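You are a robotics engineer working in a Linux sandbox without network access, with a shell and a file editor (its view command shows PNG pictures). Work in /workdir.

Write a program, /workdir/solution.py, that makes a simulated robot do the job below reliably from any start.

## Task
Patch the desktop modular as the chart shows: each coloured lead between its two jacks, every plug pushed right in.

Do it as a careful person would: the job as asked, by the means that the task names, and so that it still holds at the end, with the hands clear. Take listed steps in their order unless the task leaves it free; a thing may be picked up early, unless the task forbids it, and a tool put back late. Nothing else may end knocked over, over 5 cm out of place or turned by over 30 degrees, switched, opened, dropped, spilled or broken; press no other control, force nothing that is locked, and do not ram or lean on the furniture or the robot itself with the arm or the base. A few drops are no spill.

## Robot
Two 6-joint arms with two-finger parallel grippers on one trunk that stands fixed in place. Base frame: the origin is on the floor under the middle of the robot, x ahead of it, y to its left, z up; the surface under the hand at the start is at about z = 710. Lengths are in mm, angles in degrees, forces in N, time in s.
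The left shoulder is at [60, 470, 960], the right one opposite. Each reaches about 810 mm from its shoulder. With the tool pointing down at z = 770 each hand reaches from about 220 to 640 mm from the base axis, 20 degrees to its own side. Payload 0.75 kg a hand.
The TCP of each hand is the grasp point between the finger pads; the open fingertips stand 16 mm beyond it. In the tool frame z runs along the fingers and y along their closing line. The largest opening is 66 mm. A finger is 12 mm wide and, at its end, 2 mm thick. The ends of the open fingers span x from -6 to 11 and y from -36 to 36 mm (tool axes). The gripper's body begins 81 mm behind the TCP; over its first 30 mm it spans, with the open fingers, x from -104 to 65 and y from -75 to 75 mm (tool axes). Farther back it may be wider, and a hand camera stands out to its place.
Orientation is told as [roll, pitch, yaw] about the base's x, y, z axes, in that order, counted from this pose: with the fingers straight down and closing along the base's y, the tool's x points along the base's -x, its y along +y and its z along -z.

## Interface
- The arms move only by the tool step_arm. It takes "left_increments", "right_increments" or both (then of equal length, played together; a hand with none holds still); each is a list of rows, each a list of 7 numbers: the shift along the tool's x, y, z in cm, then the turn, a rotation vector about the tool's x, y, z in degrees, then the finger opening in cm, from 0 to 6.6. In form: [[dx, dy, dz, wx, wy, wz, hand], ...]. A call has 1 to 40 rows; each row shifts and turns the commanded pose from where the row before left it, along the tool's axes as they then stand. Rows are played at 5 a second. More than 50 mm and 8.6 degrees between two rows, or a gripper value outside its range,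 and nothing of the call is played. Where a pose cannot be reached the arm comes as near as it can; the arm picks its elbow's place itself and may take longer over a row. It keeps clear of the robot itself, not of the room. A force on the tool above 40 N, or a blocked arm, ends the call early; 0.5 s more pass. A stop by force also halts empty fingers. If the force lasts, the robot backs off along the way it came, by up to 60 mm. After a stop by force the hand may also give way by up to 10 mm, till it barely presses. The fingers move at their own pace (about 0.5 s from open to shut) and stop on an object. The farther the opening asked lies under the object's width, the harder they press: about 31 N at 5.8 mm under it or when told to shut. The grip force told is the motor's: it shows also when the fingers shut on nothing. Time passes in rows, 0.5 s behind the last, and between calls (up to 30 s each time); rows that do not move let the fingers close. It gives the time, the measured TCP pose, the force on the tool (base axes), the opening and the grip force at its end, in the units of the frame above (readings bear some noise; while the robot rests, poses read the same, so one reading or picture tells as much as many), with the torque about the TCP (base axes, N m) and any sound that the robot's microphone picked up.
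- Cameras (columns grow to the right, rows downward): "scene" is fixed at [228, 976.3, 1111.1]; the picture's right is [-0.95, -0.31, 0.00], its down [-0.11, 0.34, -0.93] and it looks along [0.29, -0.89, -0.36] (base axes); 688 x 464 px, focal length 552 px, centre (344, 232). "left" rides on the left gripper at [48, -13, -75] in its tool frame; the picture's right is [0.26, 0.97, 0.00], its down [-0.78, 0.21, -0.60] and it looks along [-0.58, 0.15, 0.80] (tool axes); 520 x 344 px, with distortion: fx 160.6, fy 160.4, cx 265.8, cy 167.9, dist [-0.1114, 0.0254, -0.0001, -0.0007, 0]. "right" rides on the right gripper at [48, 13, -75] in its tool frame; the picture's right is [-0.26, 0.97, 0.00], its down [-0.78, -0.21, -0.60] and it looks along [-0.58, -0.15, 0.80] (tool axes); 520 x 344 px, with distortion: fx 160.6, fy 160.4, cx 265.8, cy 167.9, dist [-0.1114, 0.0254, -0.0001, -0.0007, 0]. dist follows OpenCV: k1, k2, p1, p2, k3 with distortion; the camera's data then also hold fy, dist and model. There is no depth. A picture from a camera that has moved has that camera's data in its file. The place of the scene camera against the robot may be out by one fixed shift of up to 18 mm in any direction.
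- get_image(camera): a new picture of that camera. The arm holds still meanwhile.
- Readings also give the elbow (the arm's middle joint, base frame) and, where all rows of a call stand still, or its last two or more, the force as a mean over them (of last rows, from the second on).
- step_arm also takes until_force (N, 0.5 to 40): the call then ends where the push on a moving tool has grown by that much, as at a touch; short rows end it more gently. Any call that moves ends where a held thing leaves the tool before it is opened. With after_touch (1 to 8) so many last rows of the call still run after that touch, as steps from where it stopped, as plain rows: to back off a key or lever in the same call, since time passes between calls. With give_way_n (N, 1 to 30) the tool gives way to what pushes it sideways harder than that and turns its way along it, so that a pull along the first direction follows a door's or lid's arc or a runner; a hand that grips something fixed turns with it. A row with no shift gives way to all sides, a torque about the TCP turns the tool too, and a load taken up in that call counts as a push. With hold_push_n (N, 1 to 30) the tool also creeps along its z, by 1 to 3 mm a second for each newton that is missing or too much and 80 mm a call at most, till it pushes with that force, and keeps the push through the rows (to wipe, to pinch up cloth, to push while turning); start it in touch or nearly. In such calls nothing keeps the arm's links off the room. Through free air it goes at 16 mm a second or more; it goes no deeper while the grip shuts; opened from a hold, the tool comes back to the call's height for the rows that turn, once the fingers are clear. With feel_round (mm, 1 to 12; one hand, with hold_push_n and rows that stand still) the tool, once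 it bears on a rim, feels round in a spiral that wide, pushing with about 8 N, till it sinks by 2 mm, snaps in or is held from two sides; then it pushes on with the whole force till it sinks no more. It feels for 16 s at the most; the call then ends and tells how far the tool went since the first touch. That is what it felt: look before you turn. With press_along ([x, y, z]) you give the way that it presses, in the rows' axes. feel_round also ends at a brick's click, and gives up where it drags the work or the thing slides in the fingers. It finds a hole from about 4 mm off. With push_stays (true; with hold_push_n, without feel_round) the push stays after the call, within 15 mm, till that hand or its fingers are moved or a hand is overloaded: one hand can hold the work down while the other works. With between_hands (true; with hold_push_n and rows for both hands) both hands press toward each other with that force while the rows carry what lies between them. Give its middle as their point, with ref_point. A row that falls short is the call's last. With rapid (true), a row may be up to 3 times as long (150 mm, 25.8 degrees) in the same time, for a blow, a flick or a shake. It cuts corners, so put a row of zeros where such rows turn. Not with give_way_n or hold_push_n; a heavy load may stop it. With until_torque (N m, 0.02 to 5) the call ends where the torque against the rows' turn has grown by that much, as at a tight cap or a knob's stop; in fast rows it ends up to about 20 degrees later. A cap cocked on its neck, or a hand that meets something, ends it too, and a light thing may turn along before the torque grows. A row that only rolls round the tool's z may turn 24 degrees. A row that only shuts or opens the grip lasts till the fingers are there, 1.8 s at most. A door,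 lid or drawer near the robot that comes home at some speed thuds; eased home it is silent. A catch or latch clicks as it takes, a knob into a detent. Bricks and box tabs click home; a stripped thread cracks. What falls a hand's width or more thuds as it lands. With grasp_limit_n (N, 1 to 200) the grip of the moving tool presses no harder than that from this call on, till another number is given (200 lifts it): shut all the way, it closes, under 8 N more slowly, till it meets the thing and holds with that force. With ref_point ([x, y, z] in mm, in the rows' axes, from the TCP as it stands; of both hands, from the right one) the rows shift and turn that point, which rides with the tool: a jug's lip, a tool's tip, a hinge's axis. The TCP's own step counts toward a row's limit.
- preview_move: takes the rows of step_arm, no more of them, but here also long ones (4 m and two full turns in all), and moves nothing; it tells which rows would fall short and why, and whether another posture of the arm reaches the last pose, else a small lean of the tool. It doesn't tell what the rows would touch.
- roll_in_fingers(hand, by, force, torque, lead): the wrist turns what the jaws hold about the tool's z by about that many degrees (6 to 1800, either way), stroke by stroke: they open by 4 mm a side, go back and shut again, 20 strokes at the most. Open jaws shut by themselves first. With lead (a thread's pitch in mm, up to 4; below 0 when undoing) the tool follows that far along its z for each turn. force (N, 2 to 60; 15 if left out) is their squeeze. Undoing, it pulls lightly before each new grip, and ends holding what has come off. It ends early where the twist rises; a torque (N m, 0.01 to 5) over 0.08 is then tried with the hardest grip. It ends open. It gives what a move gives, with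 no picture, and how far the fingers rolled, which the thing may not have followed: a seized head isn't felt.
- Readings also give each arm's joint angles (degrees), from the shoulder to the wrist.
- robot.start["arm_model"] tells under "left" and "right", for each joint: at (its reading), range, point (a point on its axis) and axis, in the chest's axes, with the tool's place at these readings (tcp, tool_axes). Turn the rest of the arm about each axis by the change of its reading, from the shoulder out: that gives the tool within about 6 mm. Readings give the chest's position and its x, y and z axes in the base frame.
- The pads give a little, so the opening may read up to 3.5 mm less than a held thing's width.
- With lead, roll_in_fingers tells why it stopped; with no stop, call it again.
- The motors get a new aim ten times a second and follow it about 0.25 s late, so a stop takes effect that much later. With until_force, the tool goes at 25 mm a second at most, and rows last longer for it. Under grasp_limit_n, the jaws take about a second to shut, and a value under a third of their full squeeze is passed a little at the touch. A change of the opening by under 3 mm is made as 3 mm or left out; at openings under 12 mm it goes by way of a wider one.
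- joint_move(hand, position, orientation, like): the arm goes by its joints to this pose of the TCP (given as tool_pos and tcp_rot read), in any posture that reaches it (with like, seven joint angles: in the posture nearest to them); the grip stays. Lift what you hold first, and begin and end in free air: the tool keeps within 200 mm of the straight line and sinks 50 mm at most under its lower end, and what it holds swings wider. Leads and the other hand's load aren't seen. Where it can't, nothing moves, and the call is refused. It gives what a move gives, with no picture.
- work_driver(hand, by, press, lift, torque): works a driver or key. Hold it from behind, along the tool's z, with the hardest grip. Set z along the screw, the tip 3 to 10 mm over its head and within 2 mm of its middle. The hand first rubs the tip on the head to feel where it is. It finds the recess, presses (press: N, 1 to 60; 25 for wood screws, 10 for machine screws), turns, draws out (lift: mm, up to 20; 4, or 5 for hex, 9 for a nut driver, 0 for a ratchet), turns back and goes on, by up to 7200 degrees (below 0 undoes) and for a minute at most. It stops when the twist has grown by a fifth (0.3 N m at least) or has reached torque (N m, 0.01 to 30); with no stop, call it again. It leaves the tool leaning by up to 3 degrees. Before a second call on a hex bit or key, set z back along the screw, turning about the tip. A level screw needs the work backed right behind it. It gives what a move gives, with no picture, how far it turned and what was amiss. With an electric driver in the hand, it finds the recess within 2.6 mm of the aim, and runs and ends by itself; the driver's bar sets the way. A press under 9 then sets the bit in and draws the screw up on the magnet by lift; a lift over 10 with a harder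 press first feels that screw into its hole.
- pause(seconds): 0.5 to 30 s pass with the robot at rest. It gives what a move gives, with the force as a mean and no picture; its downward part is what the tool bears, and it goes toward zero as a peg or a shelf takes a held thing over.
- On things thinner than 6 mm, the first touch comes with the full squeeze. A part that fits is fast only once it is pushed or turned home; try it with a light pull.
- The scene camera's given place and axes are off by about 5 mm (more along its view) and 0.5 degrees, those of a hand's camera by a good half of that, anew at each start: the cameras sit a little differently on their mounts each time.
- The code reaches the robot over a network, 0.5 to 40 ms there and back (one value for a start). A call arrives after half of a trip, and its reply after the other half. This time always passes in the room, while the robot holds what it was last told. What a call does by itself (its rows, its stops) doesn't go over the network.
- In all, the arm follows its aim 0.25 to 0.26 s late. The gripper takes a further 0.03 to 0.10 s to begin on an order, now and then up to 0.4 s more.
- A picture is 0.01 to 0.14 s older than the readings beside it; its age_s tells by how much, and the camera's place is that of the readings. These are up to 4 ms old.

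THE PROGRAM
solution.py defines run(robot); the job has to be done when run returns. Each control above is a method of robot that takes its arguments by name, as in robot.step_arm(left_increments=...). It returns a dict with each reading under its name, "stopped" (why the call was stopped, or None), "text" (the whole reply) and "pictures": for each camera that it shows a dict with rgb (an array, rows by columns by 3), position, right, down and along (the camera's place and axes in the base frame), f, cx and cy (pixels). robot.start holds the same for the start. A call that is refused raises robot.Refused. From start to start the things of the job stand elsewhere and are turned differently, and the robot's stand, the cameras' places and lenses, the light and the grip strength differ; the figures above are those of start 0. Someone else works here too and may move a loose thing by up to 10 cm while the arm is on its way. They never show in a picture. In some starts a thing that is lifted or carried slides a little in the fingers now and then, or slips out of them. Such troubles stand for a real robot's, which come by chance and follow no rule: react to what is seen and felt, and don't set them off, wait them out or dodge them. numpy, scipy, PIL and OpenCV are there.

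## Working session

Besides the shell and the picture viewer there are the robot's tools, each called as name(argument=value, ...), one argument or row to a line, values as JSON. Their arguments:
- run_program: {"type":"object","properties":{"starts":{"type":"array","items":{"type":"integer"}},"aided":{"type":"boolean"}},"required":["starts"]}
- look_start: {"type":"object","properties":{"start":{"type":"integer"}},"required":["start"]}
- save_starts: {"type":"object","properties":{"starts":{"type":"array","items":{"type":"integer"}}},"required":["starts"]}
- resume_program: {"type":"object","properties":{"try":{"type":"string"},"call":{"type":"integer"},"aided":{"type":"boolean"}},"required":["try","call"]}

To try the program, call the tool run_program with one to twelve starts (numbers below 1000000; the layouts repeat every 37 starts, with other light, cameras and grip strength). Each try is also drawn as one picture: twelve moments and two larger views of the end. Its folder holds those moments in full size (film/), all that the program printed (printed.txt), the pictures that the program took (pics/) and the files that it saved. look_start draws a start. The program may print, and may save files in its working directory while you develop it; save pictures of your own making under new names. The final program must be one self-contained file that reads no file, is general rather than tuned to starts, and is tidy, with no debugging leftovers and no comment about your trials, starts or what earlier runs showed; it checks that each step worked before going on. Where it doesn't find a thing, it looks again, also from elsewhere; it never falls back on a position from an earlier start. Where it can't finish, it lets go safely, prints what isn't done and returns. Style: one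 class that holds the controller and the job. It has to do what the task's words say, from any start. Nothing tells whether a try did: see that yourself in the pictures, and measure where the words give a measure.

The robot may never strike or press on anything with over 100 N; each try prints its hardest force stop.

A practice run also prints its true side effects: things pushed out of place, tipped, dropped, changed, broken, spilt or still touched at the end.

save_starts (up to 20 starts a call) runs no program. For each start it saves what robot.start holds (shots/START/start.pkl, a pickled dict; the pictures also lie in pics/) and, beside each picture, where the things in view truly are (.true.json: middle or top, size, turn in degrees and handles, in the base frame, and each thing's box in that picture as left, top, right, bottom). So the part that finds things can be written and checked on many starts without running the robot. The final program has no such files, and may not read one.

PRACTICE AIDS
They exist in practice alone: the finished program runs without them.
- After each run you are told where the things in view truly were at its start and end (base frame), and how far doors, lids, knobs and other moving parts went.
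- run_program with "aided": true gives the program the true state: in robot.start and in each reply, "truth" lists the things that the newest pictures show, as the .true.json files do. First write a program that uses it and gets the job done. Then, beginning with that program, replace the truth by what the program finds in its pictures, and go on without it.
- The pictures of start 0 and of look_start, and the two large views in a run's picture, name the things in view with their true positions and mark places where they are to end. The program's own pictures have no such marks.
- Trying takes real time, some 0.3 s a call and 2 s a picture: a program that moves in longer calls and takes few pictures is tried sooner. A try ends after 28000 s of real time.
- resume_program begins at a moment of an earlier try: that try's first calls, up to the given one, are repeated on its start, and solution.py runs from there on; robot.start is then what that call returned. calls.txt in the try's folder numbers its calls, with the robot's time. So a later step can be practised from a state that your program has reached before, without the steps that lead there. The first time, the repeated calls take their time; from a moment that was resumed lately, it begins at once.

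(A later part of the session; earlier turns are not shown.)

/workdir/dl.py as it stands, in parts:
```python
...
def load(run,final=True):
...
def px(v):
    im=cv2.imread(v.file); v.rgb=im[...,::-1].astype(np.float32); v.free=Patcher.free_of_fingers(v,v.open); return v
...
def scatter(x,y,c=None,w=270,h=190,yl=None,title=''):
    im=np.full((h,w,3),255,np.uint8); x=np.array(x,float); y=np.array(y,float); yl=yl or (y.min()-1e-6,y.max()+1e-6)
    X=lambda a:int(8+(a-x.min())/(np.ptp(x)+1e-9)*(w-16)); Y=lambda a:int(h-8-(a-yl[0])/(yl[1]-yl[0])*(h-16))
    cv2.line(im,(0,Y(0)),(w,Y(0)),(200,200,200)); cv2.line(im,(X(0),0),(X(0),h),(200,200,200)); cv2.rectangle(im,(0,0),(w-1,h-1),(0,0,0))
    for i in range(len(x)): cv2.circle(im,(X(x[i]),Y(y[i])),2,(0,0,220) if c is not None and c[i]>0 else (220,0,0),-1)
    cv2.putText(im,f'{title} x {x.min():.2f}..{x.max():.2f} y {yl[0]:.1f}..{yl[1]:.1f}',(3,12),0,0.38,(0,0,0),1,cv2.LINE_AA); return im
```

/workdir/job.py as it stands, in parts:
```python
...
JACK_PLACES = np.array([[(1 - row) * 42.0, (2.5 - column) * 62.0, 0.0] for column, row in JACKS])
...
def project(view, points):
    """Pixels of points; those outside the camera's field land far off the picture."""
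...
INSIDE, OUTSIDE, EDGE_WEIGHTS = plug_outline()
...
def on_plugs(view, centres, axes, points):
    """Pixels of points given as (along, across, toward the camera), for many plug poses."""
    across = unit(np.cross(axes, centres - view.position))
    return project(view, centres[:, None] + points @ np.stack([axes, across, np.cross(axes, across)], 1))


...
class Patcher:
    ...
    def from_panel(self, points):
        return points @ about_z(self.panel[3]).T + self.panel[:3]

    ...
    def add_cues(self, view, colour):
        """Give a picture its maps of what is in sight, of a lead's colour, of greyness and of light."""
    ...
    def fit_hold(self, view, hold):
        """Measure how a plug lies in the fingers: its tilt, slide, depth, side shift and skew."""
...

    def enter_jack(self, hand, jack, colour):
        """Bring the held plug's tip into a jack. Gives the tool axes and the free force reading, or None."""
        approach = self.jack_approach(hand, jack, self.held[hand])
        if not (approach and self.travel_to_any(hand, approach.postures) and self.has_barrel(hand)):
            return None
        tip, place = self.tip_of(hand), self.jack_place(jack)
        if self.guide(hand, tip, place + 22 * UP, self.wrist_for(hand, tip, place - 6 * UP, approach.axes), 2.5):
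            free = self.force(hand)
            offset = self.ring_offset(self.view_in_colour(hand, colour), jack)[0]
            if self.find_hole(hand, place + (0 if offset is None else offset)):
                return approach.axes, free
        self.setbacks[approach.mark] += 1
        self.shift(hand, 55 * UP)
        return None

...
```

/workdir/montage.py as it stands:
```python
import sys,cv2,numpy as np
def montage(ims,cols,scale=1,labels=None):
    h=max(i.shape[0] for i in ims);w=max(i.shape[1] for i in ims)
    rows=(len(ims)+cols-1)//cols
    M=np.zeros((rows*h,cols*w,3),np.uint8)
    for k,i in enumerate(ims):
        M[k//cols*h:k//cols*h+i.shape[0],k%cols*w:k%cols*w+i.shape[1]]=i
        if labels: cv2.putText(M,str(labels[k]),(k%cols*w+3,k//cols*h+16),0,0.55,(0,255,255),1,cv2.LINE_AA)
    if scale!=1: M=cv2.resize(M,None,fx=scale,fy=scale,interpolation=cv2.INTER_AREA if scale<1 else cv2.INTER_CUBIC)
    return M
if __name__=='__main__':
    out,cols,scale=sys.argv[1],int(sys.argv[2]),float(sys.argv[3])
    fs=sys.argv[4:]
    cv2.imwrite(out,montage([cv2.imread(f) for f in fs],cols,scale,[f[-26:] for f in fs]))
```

```bash
cd /workdir; cat > t_fric4.py <<'E'
import sys,pickle
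from dl import *
D=pickle.load(open(f'runs/{sys.argv[1]}/fric.pkl','rb'))
a,b=int(sys.argv[2]),int(sys.argv[3])
for p,d in list(zip(D,D[1:]))[a:b]:
    print(f"{d['tag']:6}", 'dq',(d['q']-p['q'])[:3],'lag',(d['cmd']-d['q']),'miss',d.get('miss',''),'STOP' if d['stop'] else '')
E
python3 t_fric4.py 023_start5 0 56; cat runs/023_start5/log.txt
```

```text
z5     dq [ 0.    0.17 -0.67] lag [-0.08  0.28 -0.52 -0.39 -0.08  0.12] miss [ 1.69 -1.76  7.34] 
z5     dq [ 0.02  0.01 -0.01] lag [ 0.15  0.38  0.28 -0.17 -0.17 -0.12] miss [ 2.23 -1.53  7.87] 
z-1    dq [0.02 0.71 0.2 ] lag [ 0.21  0.53 -0.   -0.12  0.16 -0.08] miss [ 1.12 -0.79  6.02] 
z-4    dq [ 0.08  0.39 -0.86] lag [ 0.18  0.39 -0.16 -0.14  0.06 -0.02] miss [ 2.68 -4.34 10.04] 
z-7    dq [0.05 0.31 0.27] lag [ 0.11  0.54  0.24 -0.15 -0.18 -0.45] miss [ 0.98 -2.16  8.72] 
z5     dq [-0.21 -0.94  0.05] lag [-0.06 -1.58  0.59 -0.38 -0.15  0.28] miss [ 1.44 -2.32  4.83] 
z5     dq [-0.06 -0.03 -0.03] lag [-0.02  0.06  0.46 -0.41 -0.25  0.37] miss [ 1.71 -1.64  5.23] 
z-1    dq [-0.01  0.6   0.01] lag [ 0.05  0.33  0.43 -0.24 -0.18 -0.04] miss [ 1.78 -0.9   5.92] 
z-4    dq [ 0.1   0.35 -0.  ] lag [ 0.12  0.34  0.41 -0.19 -0.36 -0.02] miss [ 0.67 -0.17  5.81] 
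z-7    dq [ 0.05  0.54 -1.05] lag [ 0.12  0.31 -0.14 -0.13 -0.02 -0.29] miss [ 3.57 -6.14  9.44] 
z5     dq [ 0.08 -2.08  1.77] lag [ 0.18 -1.3   0.48 -0.21 -0.01 -0.03] miss [ 1.99 -2.44  7.25] 
z5     dq [-0.02  0.03  0.14] lag [ 0.17  0.26  0.29 -0.05 -0.   -0.2 ] miss [ 2.17 -1.61  6.56] 
z-1    dq [0.06 0.25 0.44] lag [ 0.21  0.82 -0.17 -0.06  0.28 -0.09] miss [ 0.32 -0.63  7.62] 
z-4    dq [ 0.15  0.49 -0.85] lag [ 0.05  0.59 -0.41 -0.1  -0.08 -0.15] miss [ 0.99 -3.42 10.63] 
z-7    dq [-0.1   0.61 -0.16] lag [-0.13  0.58 -0.27 -0.09 -0.01 -0.11] miss [ 1.5  -2.59  8.71] 
z5     dq [-0.46 -1.    0.11] lag [-0.07 -1.41  0.33 -0.36 -0.23  0.38] miss [ 0.49 -0.58  5.02] 
z5     dq [-0.02  0.04 -0.77] lag [-0.04  0.26 -0.17 -0.4  -0.19  0.15] miss [ 2.99 -4.3   8.77] 
z-1    dq [-0.01  0.58  0.02] lag [-0.01  0.45  0.49 -0.25 -0.17 -0.12] miss [ 2.9  -3.23  9.45] 
z-4    dq [-0.04  0.18  0.27] lag [ 0.09  0.66  0.15 -0.21  0.13  0.14] miss [ 2.42 -2.46  9.22] 
z-7    dq [-0.    0.4   0.06] lag [ 0.16  0.54  0.16  0.02  0.09 -0.2 ] miss [ 2.5  -1.29  8.63] 
z5     dq [ 0.83 -1.49  0.57] lag [ 0.05 -1.2   0.33 -0.   -0.03 -0.14] miss [ 0.88 -2.33  7.58] 
z5     dq [-0.02  0.07 -0.11] lag [-0.15  0.38  0.32 -0.05 -0.15  0.21] miss [ 0.97 -1.84  7.47] 
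z-1    dq [-0.09  0.84 -0.88] lag [-0.08  0.45 -0.21 -0.13  0.01  0.06] miss [ 3.27 -4.78 10.17] 
z-4    dq [-0.13  0.09  0.48] lag [ 0.06  0.67  0.22 -0.18  0.22 -0.01] miss [ 2.61 -2.37  9.53] 
z-7    dq [0.05 0.39 0.31] lag [ 0.11  0.58 -0.09  0.09  0.1  -0.36] miss [ 1.68 -0.09  7.83] 
z5     dq [-0.23 -1.89  1.  ] lag [ 0.09 -0.92 -0.03 -0.    0.23 -0.17] miss [ 1.88 -0.07  7.96] 
rest   dq [-0.01 -0.07  0.16] lag [ 0.1  -0.85 -0.2   0.04  0.29 -0.25] miss  
z5     dq [ 0.01  0.   -0.13] lag [ 0.28  0.64 -0.88 -0.    0.19 -0.36] miss [ 1.83 -0.    8.37] 
rest   dq [ 0.03  0.04 -0.14] lag [ 0.25  0.59 -0.74 -0.05  0.04 -0.36] miss  
z-1    dq [-0.03  1.09 -0.94] lag [ 0.29  0.44 -0.33 -0.24  0.18  0.12] miss [ 3.07 -3.04  9.13] 
rest   dq [ 0.1   0.18 -0.18] lag [ 0.19  0.26 -0.15 -0.16 -0.03  0.09] miss  
z-4    dq [-0.    0.22  0.06] lag [ 0.25  0.5   0.41 -0.08 -0.04 -0.14] miss [ 2.66 -2.66  9.33] 
rest   dq [0.01 0.03 0.04] lag [ 0.24  0.47  0.36 -0.06 -0.02 -0.14] miss  
z-7    dq [ 0.08  0.55 -0.02] lag [ 0.24  0.32  0.28 -0.14  0.07  0.03] miss [ 1.19 -2.49  6.5 ] 
rest   dq [0.03 0.01 0.02] lag [ 0.21  0.3   0.26 -0.13  0.07 -0.01] miss  
z5     dq [ 0.08 -1.91  0.84] lag [ 0.31 -1.34  0.6  -0.3   0.07  0.32] miss [ 2.85 -1.99  7.33] 
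rest   dq [ 0.06 -0.14  0.18] lag [ 0.25 -1.19  0.42 -0.26  0.18  0.17] miss  
z5     dq [-0.   -0.01  0.23] lag [ 0.19  0.34  0.21 -0.1   0.07 -0.19] miss [ 2.09 -0.89  6.94] 
rest   dq [ 0.02  0.07 -0.08] lag [ 0.17  0.27  0.3  -0.13 -0.05 -0.19] miss  
z-1    dq [ 0.05  0.85 -1.11] lag [ 0.2   0.35  0.06 -0.27 -0.45  0.02] miss [ 3.29 -3.23 10.64] 
rest   dq [-0.01 -0.04  0.07] lag [ 0.21  0.38 -0.01 -0.24 -0.32 -0.01] miss  
z-4    dq [ 0.    0.65 -0.01] lag [ 0.22  0.29  0.49 -0.24  0.02  0.04] miss [ 2.94 -3.77  7.4 ] 
rest   dq [0.01 0.02 0.24] lag [ 0.21  0.28  0.25 -0.14  0.22 -0.05] miss  
z-7    dq [ 0.02  0.21 -0.06] lag [ 0.22  0.2   0.62 -0.27 -0.08 -0.11] miss [ 1.78 -2.41  7.28] 
rest   dq [-0.    0.01  0.06] lag [ 0.22  0.2   0.56 -0.34  0.06 -0.05] miss  
z5     dq [-0.34 -1.08  0.37] lag [ 0.06 -1.57  0.11 -0.15  0.2  -0.18] miss [2.39 0.09 3.23] 
rest   dq [ 0.01  0.   -0.03] lag [ 0.05 -1.57  0.14 -0.07  0.09 -0.27] miss  
z5     dq [ 0.18 -0.06  0.11] lag [ 0.19  0.06  0.17  0.07  0.18 -0.27] miss [ 1.71 -0.85  3.95] 
rest   dq [0.06 0.   0.01] lag [ 0.13  0.06  0.15  0.07  0.2  -0.19] miss  
z-1    dq [ 0.02  0.65 -1.2 ] lag [ 0.16  0.18  0.24 -0.26 -0.29  0.19] miss [ 2.57 -3.81  9.64] 
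rest   dq [-0.    0.03 -0.05] lag [ 0.17  0.15  0.29 -0.27 -0.3   0.21] miss  
z-4    dq [-0.02  0.5   0.1 ] lag [ 0.2   0.33  0.38 -0.26  0.22  0.08] miss [ 2.5  -4.67  7.21] 
rest   dq [0.02 0.12 0.01] lag [ 0.18  0.21  0.37 -0.23  0.16  0.04] miss  
z-7    dq [ 0.03  0.12 -0.03] lag [ 0.1   0.25  0.67 -0.04 -0.14 -0.12] miss [ 2.37 -3.17  8.73] 
rest   dq [-0.04  0.    0.01] lag [ 0.14  0.25  0.66 -0.15 -0.12  0.01] miss  
travel dq [ 2.66 -3.37  4.49] lag [ 0.06  0.41  0.53  1.13 -0.57 -1.05] miss  
```

```bash
cd /workdir && cat > t_fric5.py <<'E'
import sys,pickle
from dl import *
ims=[]
for run in sys.argv[1:]:
    D=pickle.load(open(f'runs/{run}/fric.pkl','rb'))
    idx=[i for i,d in enumerate(D) if d['tag']=='travel']+[len(D)]
    for a,b in zip(idx,idx[1:]):
        B=D[a:b]; q=np.array([d['q'] for d in B]); c=np.array([d['cmd'] for d in B]); rest=np.array([d['tag']=='rest' for d in B])
        print(run,B[0]['h'],q[1].round(), 'stops',sum(bool(d['stop']) for d in B))
        out=[]
        for j in range(3):
            def res(p): return np.clip(q[:-1,j],c[1:,j]-p[0]-abs(p[1]),c[1:,j]-p[0]+abs(p[1]))-q[1:,j]
            p=min((least_squares(res,[np.mean(c[:,j]-q[:,j])+o,w]) for w in (0.1,0.3,0.7) for o in (0,-.3)),key=lambda r:r.cost).x
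            out.append(f'q{j+1} mid {p[0]:.2f} half {abs(p[1]):.2f} rms {res(p).std():.3f}')
            ims.append(scatter(np.diff(q[:,j]),(c-q)[1:,j],rest[1:],w=220,h=150,title=f'q{j+1}'))
        print('   ',' | '.join(out), 'wrist std',q[:,3:].std(0),'cmd',c[:,3:].std(0))
cv2.imwrite('v.png',montage(ims,6))
E
python3 t_fric5.py 023_start5 023_start3
```

```text
023_start5 left [ 56.  36.  77. -50.  64.  99.] stops 0
    q1 mid 0.09 half 0.13 rms 0.055 | q2 mid -0.44 half 0.92 rms 0.140 | q3 mid 0.05 half 0.34 rms 0.203 wrist std [0.13 0.17 0.18] cmd [0. 0. 0.]
023_start5 left [ 59.  34.  80. -19.  20.  25.] stops 0
    q1 mid 0.15 half 0.11 rms 0.051 | q2 mid -0.65 half 0.90 rms 0.095 | q3 mid 0.13 half 0.36 rms 0.154 wrist std [0.49 0.23 0.52] cmd [0.01 0.   0.01]
023_start5 right [ 56.  38.  78. -51.  64.  99.] stops 0
    q1 mid 0.09 half 0.20 rms 0.058 | q2 mid -1.34 half 0.91 rms 0.119 | q3 mid -0.44 half 0.42 rms 0.213 wrist std [0.12 0.14 0.18] cmd [0. 0. 0.]
023_start5 right [ 59.  36.  80. -21.  21.  26.] stops 0
    q1 mid 0.05 half 0.16 rms 0.049 | q2 mid -1.48 half 0.95 rms 0.102 | q3 mid -0.36 half 0.45 rms 0.166 wrist std [0.4  0.17 0.42] cmd [0.06 0.01 0.07]
023_start3 left [ 56.  37.  76. -50.  64.  99.] stops 0
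    q1 mid -0.04 half 0.22 rms 0.061 | q2 mid -0.73 half 0.94 rms 0.110 | q3 mid 0.29 half 0.45 rms 0.132 wrist std [0.07 0.19 0.16] cmd [0. 0. 0.]
023_start3 left [ 60.  35.  80. -20.  21.  26.] stops 0
    q1 mid -0.03 half 0.19 rms 0.069 | q2 mid -0.74 half 0.94 rms 0.087 | q3 mid 0.18 half 0.47 rms 0.113 wrist std [0.44 0.21 0.49] cmd [0.04 0.   0.04]
023_start3 right [ 57.  37.  75. -50.  64.  99.] stops 0
    q1 mid 0.03 half 0.16 rms 0.055 | q2 mid -0.47 half 0.80 rms 0.129 | q3 mid 0.20 half 0.43 rms 0.219 wrist std [0.12 0.17 0.17] cmd [0. 0. 0.]
023_start3 right [ 59.  35.  79. -19.  21.  24.] stops 0
    q1 mid -0.06 half 0.19 rms 0.079 | q2 mid -0.65 half 0.96 rms 0.083 | q3 mid 0.22 half 0.37 rms 0.150 wrist std [0.47 0.22 0.5 ] cmd [0.04 0.   0.04]
```

View /workdir/v.png

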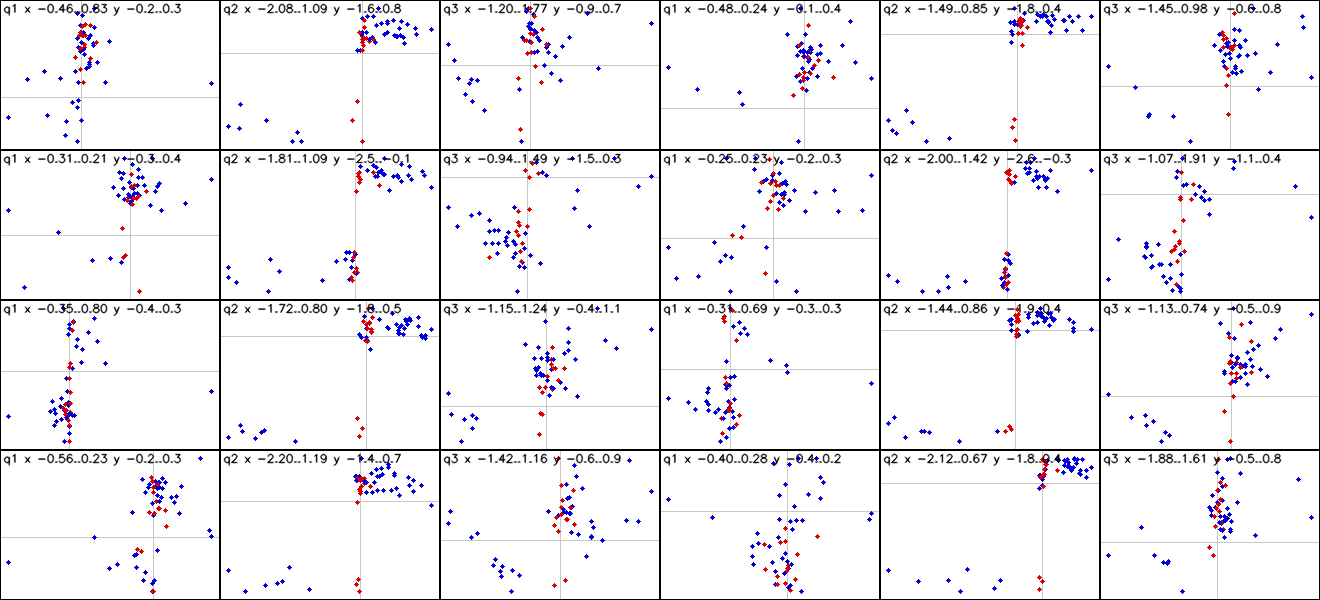

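```bash
cd /workdir && cat > t_fric6.py <<'E'
import sys,pickle
from dl import *
D=pickle.load(open(f'runs/{sys.argv[1]}/fric.pkl','rb'))
idx=[i for i,d in enumerate(D) if d['tag']=='travel']+[len(D)]
k=int(sys.argv[2]); B=D[idx[k]:idx[k+1]]
q=np.array([d['q'] for d in B]); c=np.array([d['cmd'] for d in B]); raw=np.array([d['raw'] for d in B])
print('raw-q std',(raw-q).std(0))
W,H=1300,130
img=np.full((H*6,W,3),255,np.uint8)
for j in range(6):
    x=np.arange(len(q))*(W-20)/len(q)+10; m=q[:,j].mean(); s=50/max(np.abs(q[:,j]-m).max(),np.abs(c[:,j]-c[:,j].mean()).max())
    cv2.rectangle(img,(0,j*H),(W,j*H+H),(0,0,0)); cv2.putText(img,f'q{j+1} box +-{65/s:.2f}',(5,j*H+14),0,.45,(0,0,0))
    for y,col in ((q[:,j]-m,(0,0,255)),(c[:,j]-c[:,j].mean(),(255,0,0))):
        y=j*H+H/2-y*s; cv2.polylines(img,[np.c_[x,y].astype(np.int32)],False,col)
        for a,b,d in zip(x,y,B): cv2.circle(img,(int(a),int(b)),2,(0,160,0) if d['tag']=='rest' else col,-1)
cv2.imwrite('v.png',img)
E
python3 t_fric6.py 023_start5 1
```

```text
raw-q std [0.04 0.04 0.06 0.13 0.06 0.15]
```

View /workdir/v.png

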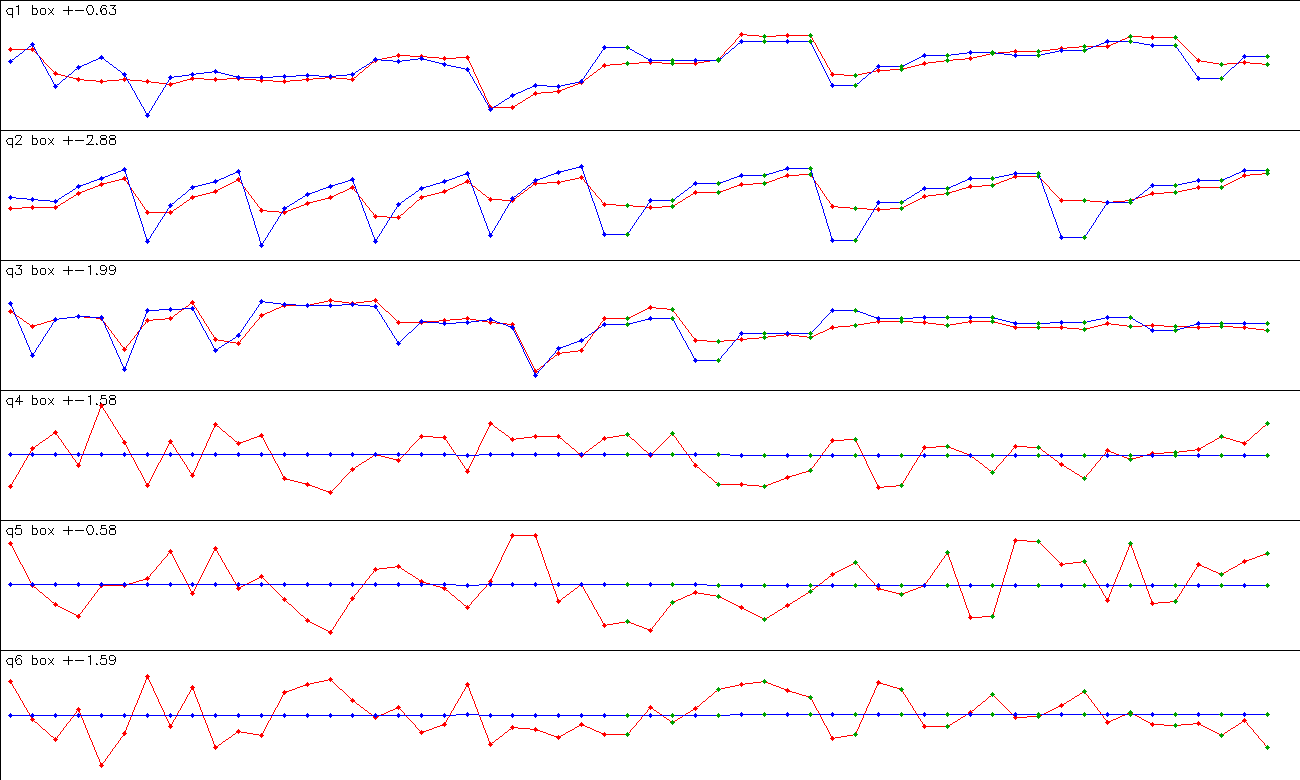

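```bash
cd /workdir && for s in 5 0 17; do echo == $s; grep -E "check_hold|hover|enter_jack|push_home|snap" runs/022_start$s/log.txt | sed -E 's/paint/p/; s/edges/e/; s/ -> True//; s/check_hold hold/C/; s/hover hold/H/; s/enter_jack/E/; s/ +/ /g' | cut -c1-125 | head -48; done
```

```text
== 5
71 C([44.8 1.5 -0.7 0.7 1.6] p 0.91 e 0.62) open 12.6 [([648, 235, 771], 90), ([648, 189, 717], 90)]
74 H([45.1 11.6 -0.1 0.3 -0.1] p 0.73 e 0.70) [([473, 105, 803], 3), ([653, 170, 716], 90)]
141 E (0, 1) q [ 53. 32. 94. 119. -40. -81.] -> None
164 C([33.7 -0.4 -0.1 0.9 1.3] p 0.92 e 0.51) open 12.4 [([498, 273, 777], 81), ([609, 163, 717], 90)]
168 H([44.8 10.4 -0.4 0.9 0.3] p 0.76 e 0.73) [([516, 43, 805], 9), ([589, 223, 719], 81)]
241 E (1, 0) q [ 56. 45. 76. -71. 47. 105.] -> None
264 C([40.4 2. -0.3 0.6 0.3] p 0.90 e 0.79) open 12.4 [([490, 296, 777], 90), ([600, 241, 717], 90)]
269 H([40.3 11.7 -0.1 0.9 -0.2] p 0.59 e 0.65) [([474, 107, 803], 2), ([617, 248, 716], 90)]
335 E (0, 1) q [ 53. 29. 102. -78. 32. 108.] -> None
359 C([44.5 1.7 -0.3 0.1 2. ] p 0.96 e 0.71) open 11.8 [([533, 298, 775], 90), ([642, 240, 718], 82)]
363 H([43.8 3.4 0.1 -0.2 0.5] p 0.79 e 0.71) [([519, 46, 804], 3), ([651, 239, 718], 87)]
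453 E (1, 0) q [ 52. 40. 77. -53. 35. 81.] -> None
476 C([40.3 -3.8 0.1 0.8 0.2] p 0.90 e 0.71) open 12.4 [([495, 252, 717], 90), ([634, 244, 771], 90)]
480 H([39.6 -2.4 -0. -0.6 2.3] p 0.32 e 0.77) [([495, 252, 717], 90), ([517, 105, 805], 2)]
489 E (0, 0) q [ 51. 46. 87. -77. 38. 112.] -> (R, [-3.7 3. 2.3])
505 C([23.5 3.4 0.5 0.7 0.4] p 0.93 e 0.75) open 11.8 [([497, 251, 778], 91), ([518, 105, 771], 1)]
508 H([23.8 3.8 0.6 0.1 -0.2] p 0.50 e 0.81) [([474, 42, 805], 3), ([518, 106, 771], 1)]
577 E (1, 1) q [ 62. 43. 86. 93. -54. -56.] -> None
600 C([45.1 -1.3 0.2 0.8 1.8] p 0.92 e 0.73) open 12.2 [([449, 259, 776], 89), ([518, 106, 771], 1)]
604 H([44.1 -1.2 -0.8 1. -0.5] p 0.55 e 0.64) [([433, 102, 806], 3), ([519, 106, 771], 1)]
671 E (0, 2) q [ 58. 27. 101. -63. 41. 105.] -> None
697 C([38.6 0.3 -0.2 0.8 0.5] p 0.94 e 0.65) open 11.8 [([422, 233, 782], 76), ([518, 106, 771], 1)]
701 H([37.3 1.2 -0.2 0.6 -1.3] p 0.59 e 0.69) [([438, 41, 804], 3), ([519, 106, 771], 1)]
773 E (1, 2) q [ 63. 37. 86. -65. 49. 106.] -> None
796 C([14.8 0.8 -0. 0.7 0.9] p 0.85 e 0.77) open 11.8 [([451, 223, 777], 91), ([519, 106, 771], 1)]
800 H([10.6 1.8 -0.2 0.2 -0.2] p 0.55 e 0.79) [([479, -19, 806], 2), ([519, 106, 771], 1)]
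836 E (2, 1) q [ 64. 52. 77. 79. -53. -50.] -> None
1072 C([32.8 1. -0.1 1.3 1.6] p 0.85 e 0.70) open 12.6 [([648, 317, 717], 90), ([656, 277, 771], 89)]
1076 H([32.8 2.1 0.6 0.3 -2. ] p 0.42 e 0.77) [([658, 300, 718], 82), ([521, -17, 806], 3)]
1081 E (2, 0) q [ 55. 47. 74. 104. -28. -83.] -> None
1108 C([44.4 0.1 -0. 1.1 1.2] p 0.62 e 0.70) open 12.4 [([621, 292, 773], 89), ([591, 316, 717], 90)]
1112 H([42.1 1. -0.7 -0.5 0.1] p 0.56 e 0.64) [([433, 102, 808], 3), ([521, 208, 718], 87)]
1176 E (0, 2) q [ 55. 25. 105. -68. 32. 101.] -> None
1210 C([26.5 0.4 0.5 1.6 1.3] p 0.79 e 0.70) open 11.8 [([603, 306, 774], 83), ([572, 249, 717], 90)]
1214 H([25.5 9.6 0. -0.3 1.1] p 0.41 e 0.64) [([475, 42, 809], 5), ([478, 233, 718], 82)]
1236 E (1, 1) q [ 59. 49. 90. 78. -44. -45.] -> (R, [-4.9 7.1 4.9])
1253 C([30.4 -0.9 -0. 0.8 -1.9] p 0.91 e 0.67) open 11.8 [([478, 43, 775], 1), ([476, 232, 776], 81)]
1257 H([25.5 0.1 -0.2 0.5 -1.3] p 0.57 e 0.81) [([477, 41, 775], 2), ([437, -80, 809], 4)]
1284 E (3, 2) q [ 64. 56. 71. -92. 30. 110.] -> (R, [-4.8 8.6 2.9])
1307 heard snap
1308 push_home tip [ 6.2 -2.7 -36.3] load [ 3. -4.1 19.9]
1357 C([ 72.5 -15.6 0.3 -0.1 -0.3] p 0.45 e 0.58) open 12.0 [([471, 45, 774], 4), ([437, -82, 754], 0)]
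1357 E (2, 2) q [39. 50. 69. 26. 47. 99.] -> None
1497 C([46.4 0.3 -0.1 0.6 0.5] p 0.97 e 0.72) open 12.4 [([551, 428, 782], 91), ([536, 389, 717], 90)]
1502 H([46.2 0.1 -0.1 0.7 -0.8] p 0.55 e 0.74) [([438, -23, 808], 2), ([540, 223, 720], 79)]
1542 E (2, 2) q [ 63. 43. 73. 129. -46. -98.] -> None
2239 C([33.8 0.2 1. -0.3 -0.1] p 0.80 e 0.89) open 12.4 []
2245 H([34.2 0.1 0.8 -0.4 1.4] p 0.81 e 0.82) []
== 0
94 C([25.4 0. 1. 0.3 0.5] p 0.65 e 0.53) open 12.1 [([566, -184, 776], 90), ([575, -225, 717], 90)]
100 H([25.6 0.5 1.3 -0.7 1.4] p 0.81 e 0.76) [([387, -95, 809], 2), ([551, -203, 717], 90)]
133 E (5, 1) q [ 42. 21. 131. -26. -39. 12.] -> None
287 C([25.3 0.3 0.7 -0.7 0.3] p 0.82 e 0.68) open 11.9 [([580, 308, 717], 91), ([596, 273, 774], 90)]
292 H([25. 0.8 0.3 0.7 -1.3] p 0.62 e 0.83) [([584, 304, 717], 91), ([400, 214, 806], 2)]
343 E (0, 1) q [ 27. 35. 137. -26. -58. 4.] -> (R, [-1.9 -0.3 1.8])
354 push_home tip [ 19. -12.5 -41.9] load [-0.2 1. 7.5] -> False
371 C([32.3 0.2 0.2 -0.9 0.8] p 0.85 e 0.74) open 11.2 [([578, 302, 773], 90), ([471, 201, 751], 90)]
373 E (1, 0) q [ 59. 25. 114. 89. -46. -48.] -> None
426 C([40.2 -0.5 0.4 0.1 -0.3] p 0.79 e 0.39) open 12.1 [([529, -178, 723], 74), ([495, -186, 777], 86)]
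431 H([43.4 -1. 0.6 -1.3 0.7] p 0.62 e 0.72) [([505, -198, 723], 74), ([437, -37, 808], 13)]
497 E (4, 0) q [ 64. 38. 86. -64. 50. 106.] -> None
567 C([39.5 -4.4 0.3 -0.8 1.1] p 0.84 e 0.55) open 11.9 [([466, -290, 775], 84)]
572 H([41. -1.4 0. -0.4 0.2] p 0.43 e 0.70) [([431, -36, 807], 0)]
641 E (4, 0) q [ 65. 43. 77. -59. 62. 106.] -> None
664 C([43.8 0.1 0.8 -0.6 2. ] p 0.90 e 0.79) open 12.2 [([570, -191, 776], 85), ([527, -305, 738], 47)]
669 H([43.3 0.6 0.5 -0.2 -1. ] p 0.51 e 0.76) [([428, -99, 808], 2), ([562, -242, 724], 74)]
750 E (5, 0) q [ 60. 29. 100. -63. 45. 104.] -> None
788 C([42.6 -2.5 0.2 -0.1 1.7] p 0.92 e 0.63) open 12.4 [([556, -282, 717], 90), ([514, -214, 777], 82)]
793 H([44.4 -2.4 0.3 -0.3 0.6] p 0.46 e 0.79) [([559, -296, 719], 94), ([346, -94, 809], 11)]
863 E (5, 2) q [ 72. 24. 109. -66. 51. 117.] -> None
1096 C([46.6 -0.1 0.3 0.5 -2.8] p 0.85 e 0.67) open 12.6 []
1100 H([46.4 -0.1 0.4 0.6 -4.1] p 0.72 e 0.77) []
1169 E (3, 0) q [ 64. 42. 74. -49. 46. 83.] -> None
== 17
396 C([40. 0.2 0.3 0.4 1.7] p 0.89 e 0.72) open 11.7 [([523, -361, 716], 90), ([528, -403, 779], 91)]
401 H([39.4 0.6 0.4 0.2 1.8] p 0.61 e 0.87) [([583, -322, 724], 73), ([534, -136, 810], 4)]
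406 E (4, 0) q [ 50. 33. 94. 109. -40. -77.] -> None
437 C([40.5 0.1 0.5 0.2 -1.3] p 0.76 e 0.73) open 11.7 [([623, -274, 720], 79), ([484, -396, 778], 90)]
441 H([40.8 -0.5 0.2 -0.1 -1.4] p 0.65 e 0.88) [([619, -274, 719], 81), ([534, -136, 809], 2)]
446 E (4, 0) q [ 53. 36. 88. -65. 48. 106.] -> None
666 C([45.4 2.7 -0.1 0.3 -0.3] p 0.95 e 0.66) open 11.7 [([465, 401, 779], 90), ([448, 362, 716], 90)]
669 H([45. 3.9 -0.2 1.3 -1.6] p 0.55 e 0.72) [([404, -12, 804], 1), ([439, 299, 718], 89)]
756 E (2, 2) q [ 65. 43. 73. 127. -54. -86.] -> None
```

```bash
cd /workdir && cat > t_hov.py <<'E'
import sys
from dl import *
b,V=load(sys.argv[1]); H=[v for v in V if v.tag=='enter_jack'][int(sys.argv[2]):int(sys.argv[3])]
ims=[]
for v in H:
    px(v); S=5; h=v.hold; tcp,ax=v.tool; c=tcp+ax@h.centre; a=ax@h.axis
    tip=project(v,c+40*a); x0,y0=int(tip[0])-30,int(tip[1])-28
    im=(255*(v.rgb[...,::-1]/255)**0.6).astype(np.uint8)[y0:y0+76,x0:x0+64]; im=cv2.resize(im,None,fx=S,fy=S,interpolation=cv2.INTER_CUBIC)
    P=lambda p:tuple(np.round((p-[x0,y0]+0.5)*S-0.5).astype(int))
    for p in on_plugs(v,c[None],a[None],(INSIDE+OUTSIDE)/2)[0]: cv2.circle(im,P(p),1,(0,0,255),-1)
    for p in project(v,b.from_panel(JACK_PLACES)): cv2.circle(im,P(p),2,(0,255,0),-1)
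    ims.append(im)
cv2.imwrite('v.png',montage(ims,4,1,[v.n for v in H]))
E
python3 t_hov.py 022_start5 0 12
```

```text
(no output)
```

View /workdir/v.png

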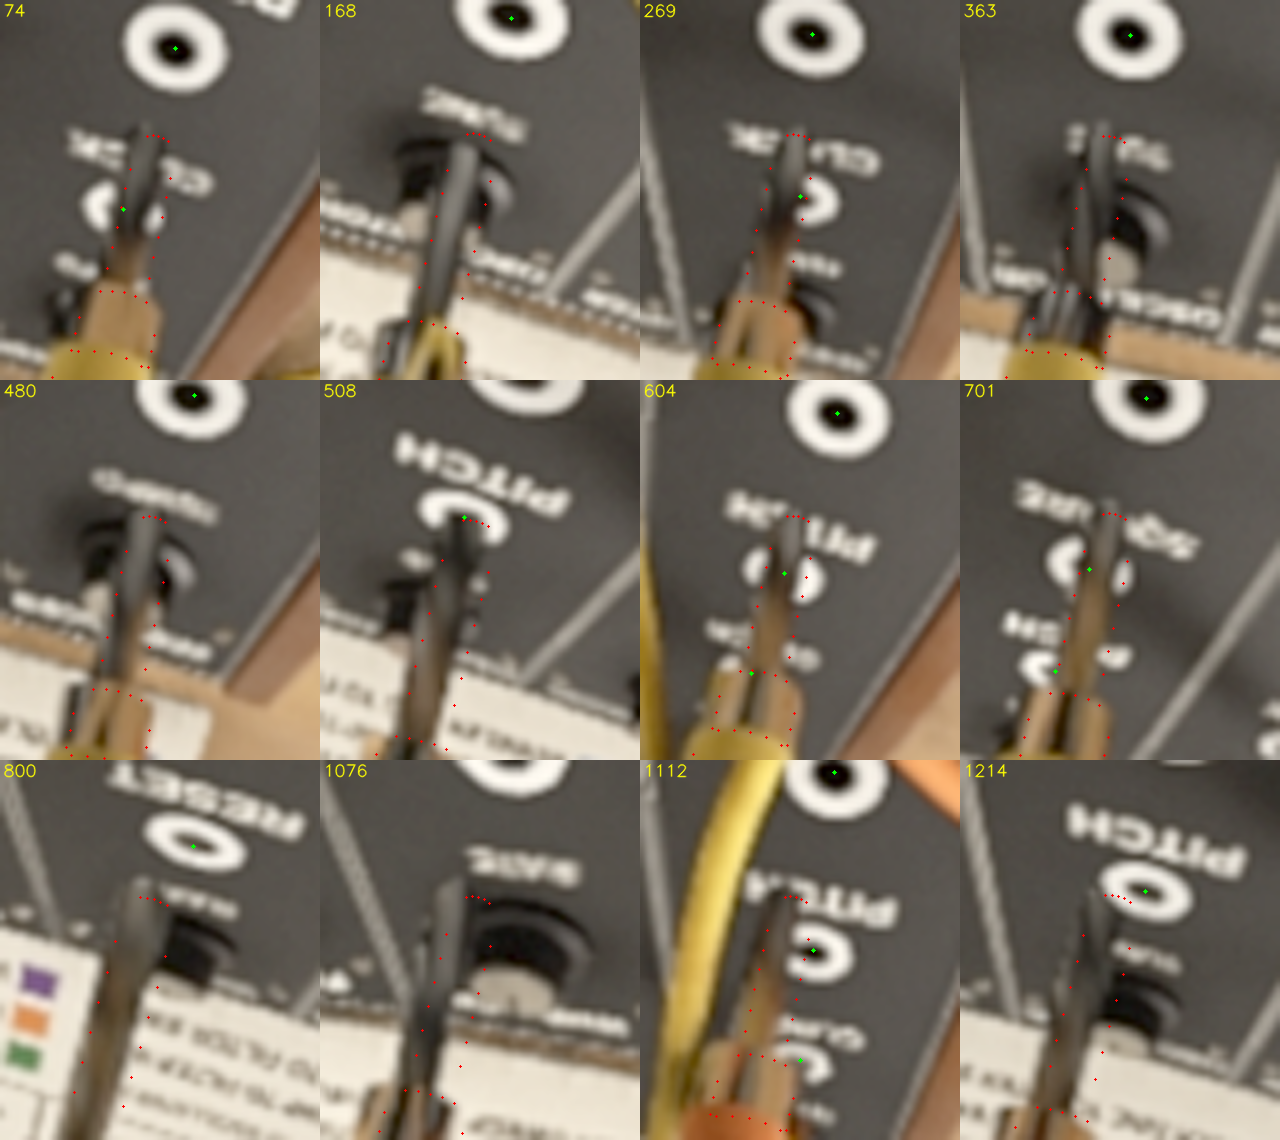

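```bash
cd /workdir && cat > t_lev.py <<'E'
import sys
from dl import *
b,V=load(sys.argv[1]); I=[i for i,v in enumerate(V) if v.tag=='check_hold'][int(sys.argv[2]):int(sys.argv[3])]
ims=[]
for i in I:
    v=V[i]; px(v); S=4; b.add_cues(v,v.colour); h=b.fit_hold(v,v.hold); tcp,ax=v.tool; c=tcp+ax@h.centre; a=ax@h.axis
    tip=project(v,c+40*a); x0,y0=int(tip[0])-32,int(tip[1])-20
    im=(255*(v.rgb[...,::-1]/255)**0.8).astype(np.uint8)[y0:y0+100,x0:x0+54]; im=cv2.resize(im,None,fx=S,fy=S,interpolation=cv2.INTER_CUBIC)
    P=lambda p:tuple(np.round((p-[x0,y0]+0.5)*S-0.5).astype(int))
    for p in on_plugs(v,c[None],a[None],(INSIDE+OUTSIDE)/2)[0]: cv2.circle(im,P(p),1,(0,0,255),-1)
    ims.append(im)
cv2.imwrite('v.png',montage(ims,6,1,[V[i].n for i in I]))
E
python3 t_lev.py 022_start5 0 12
```

```text
(no output)
```

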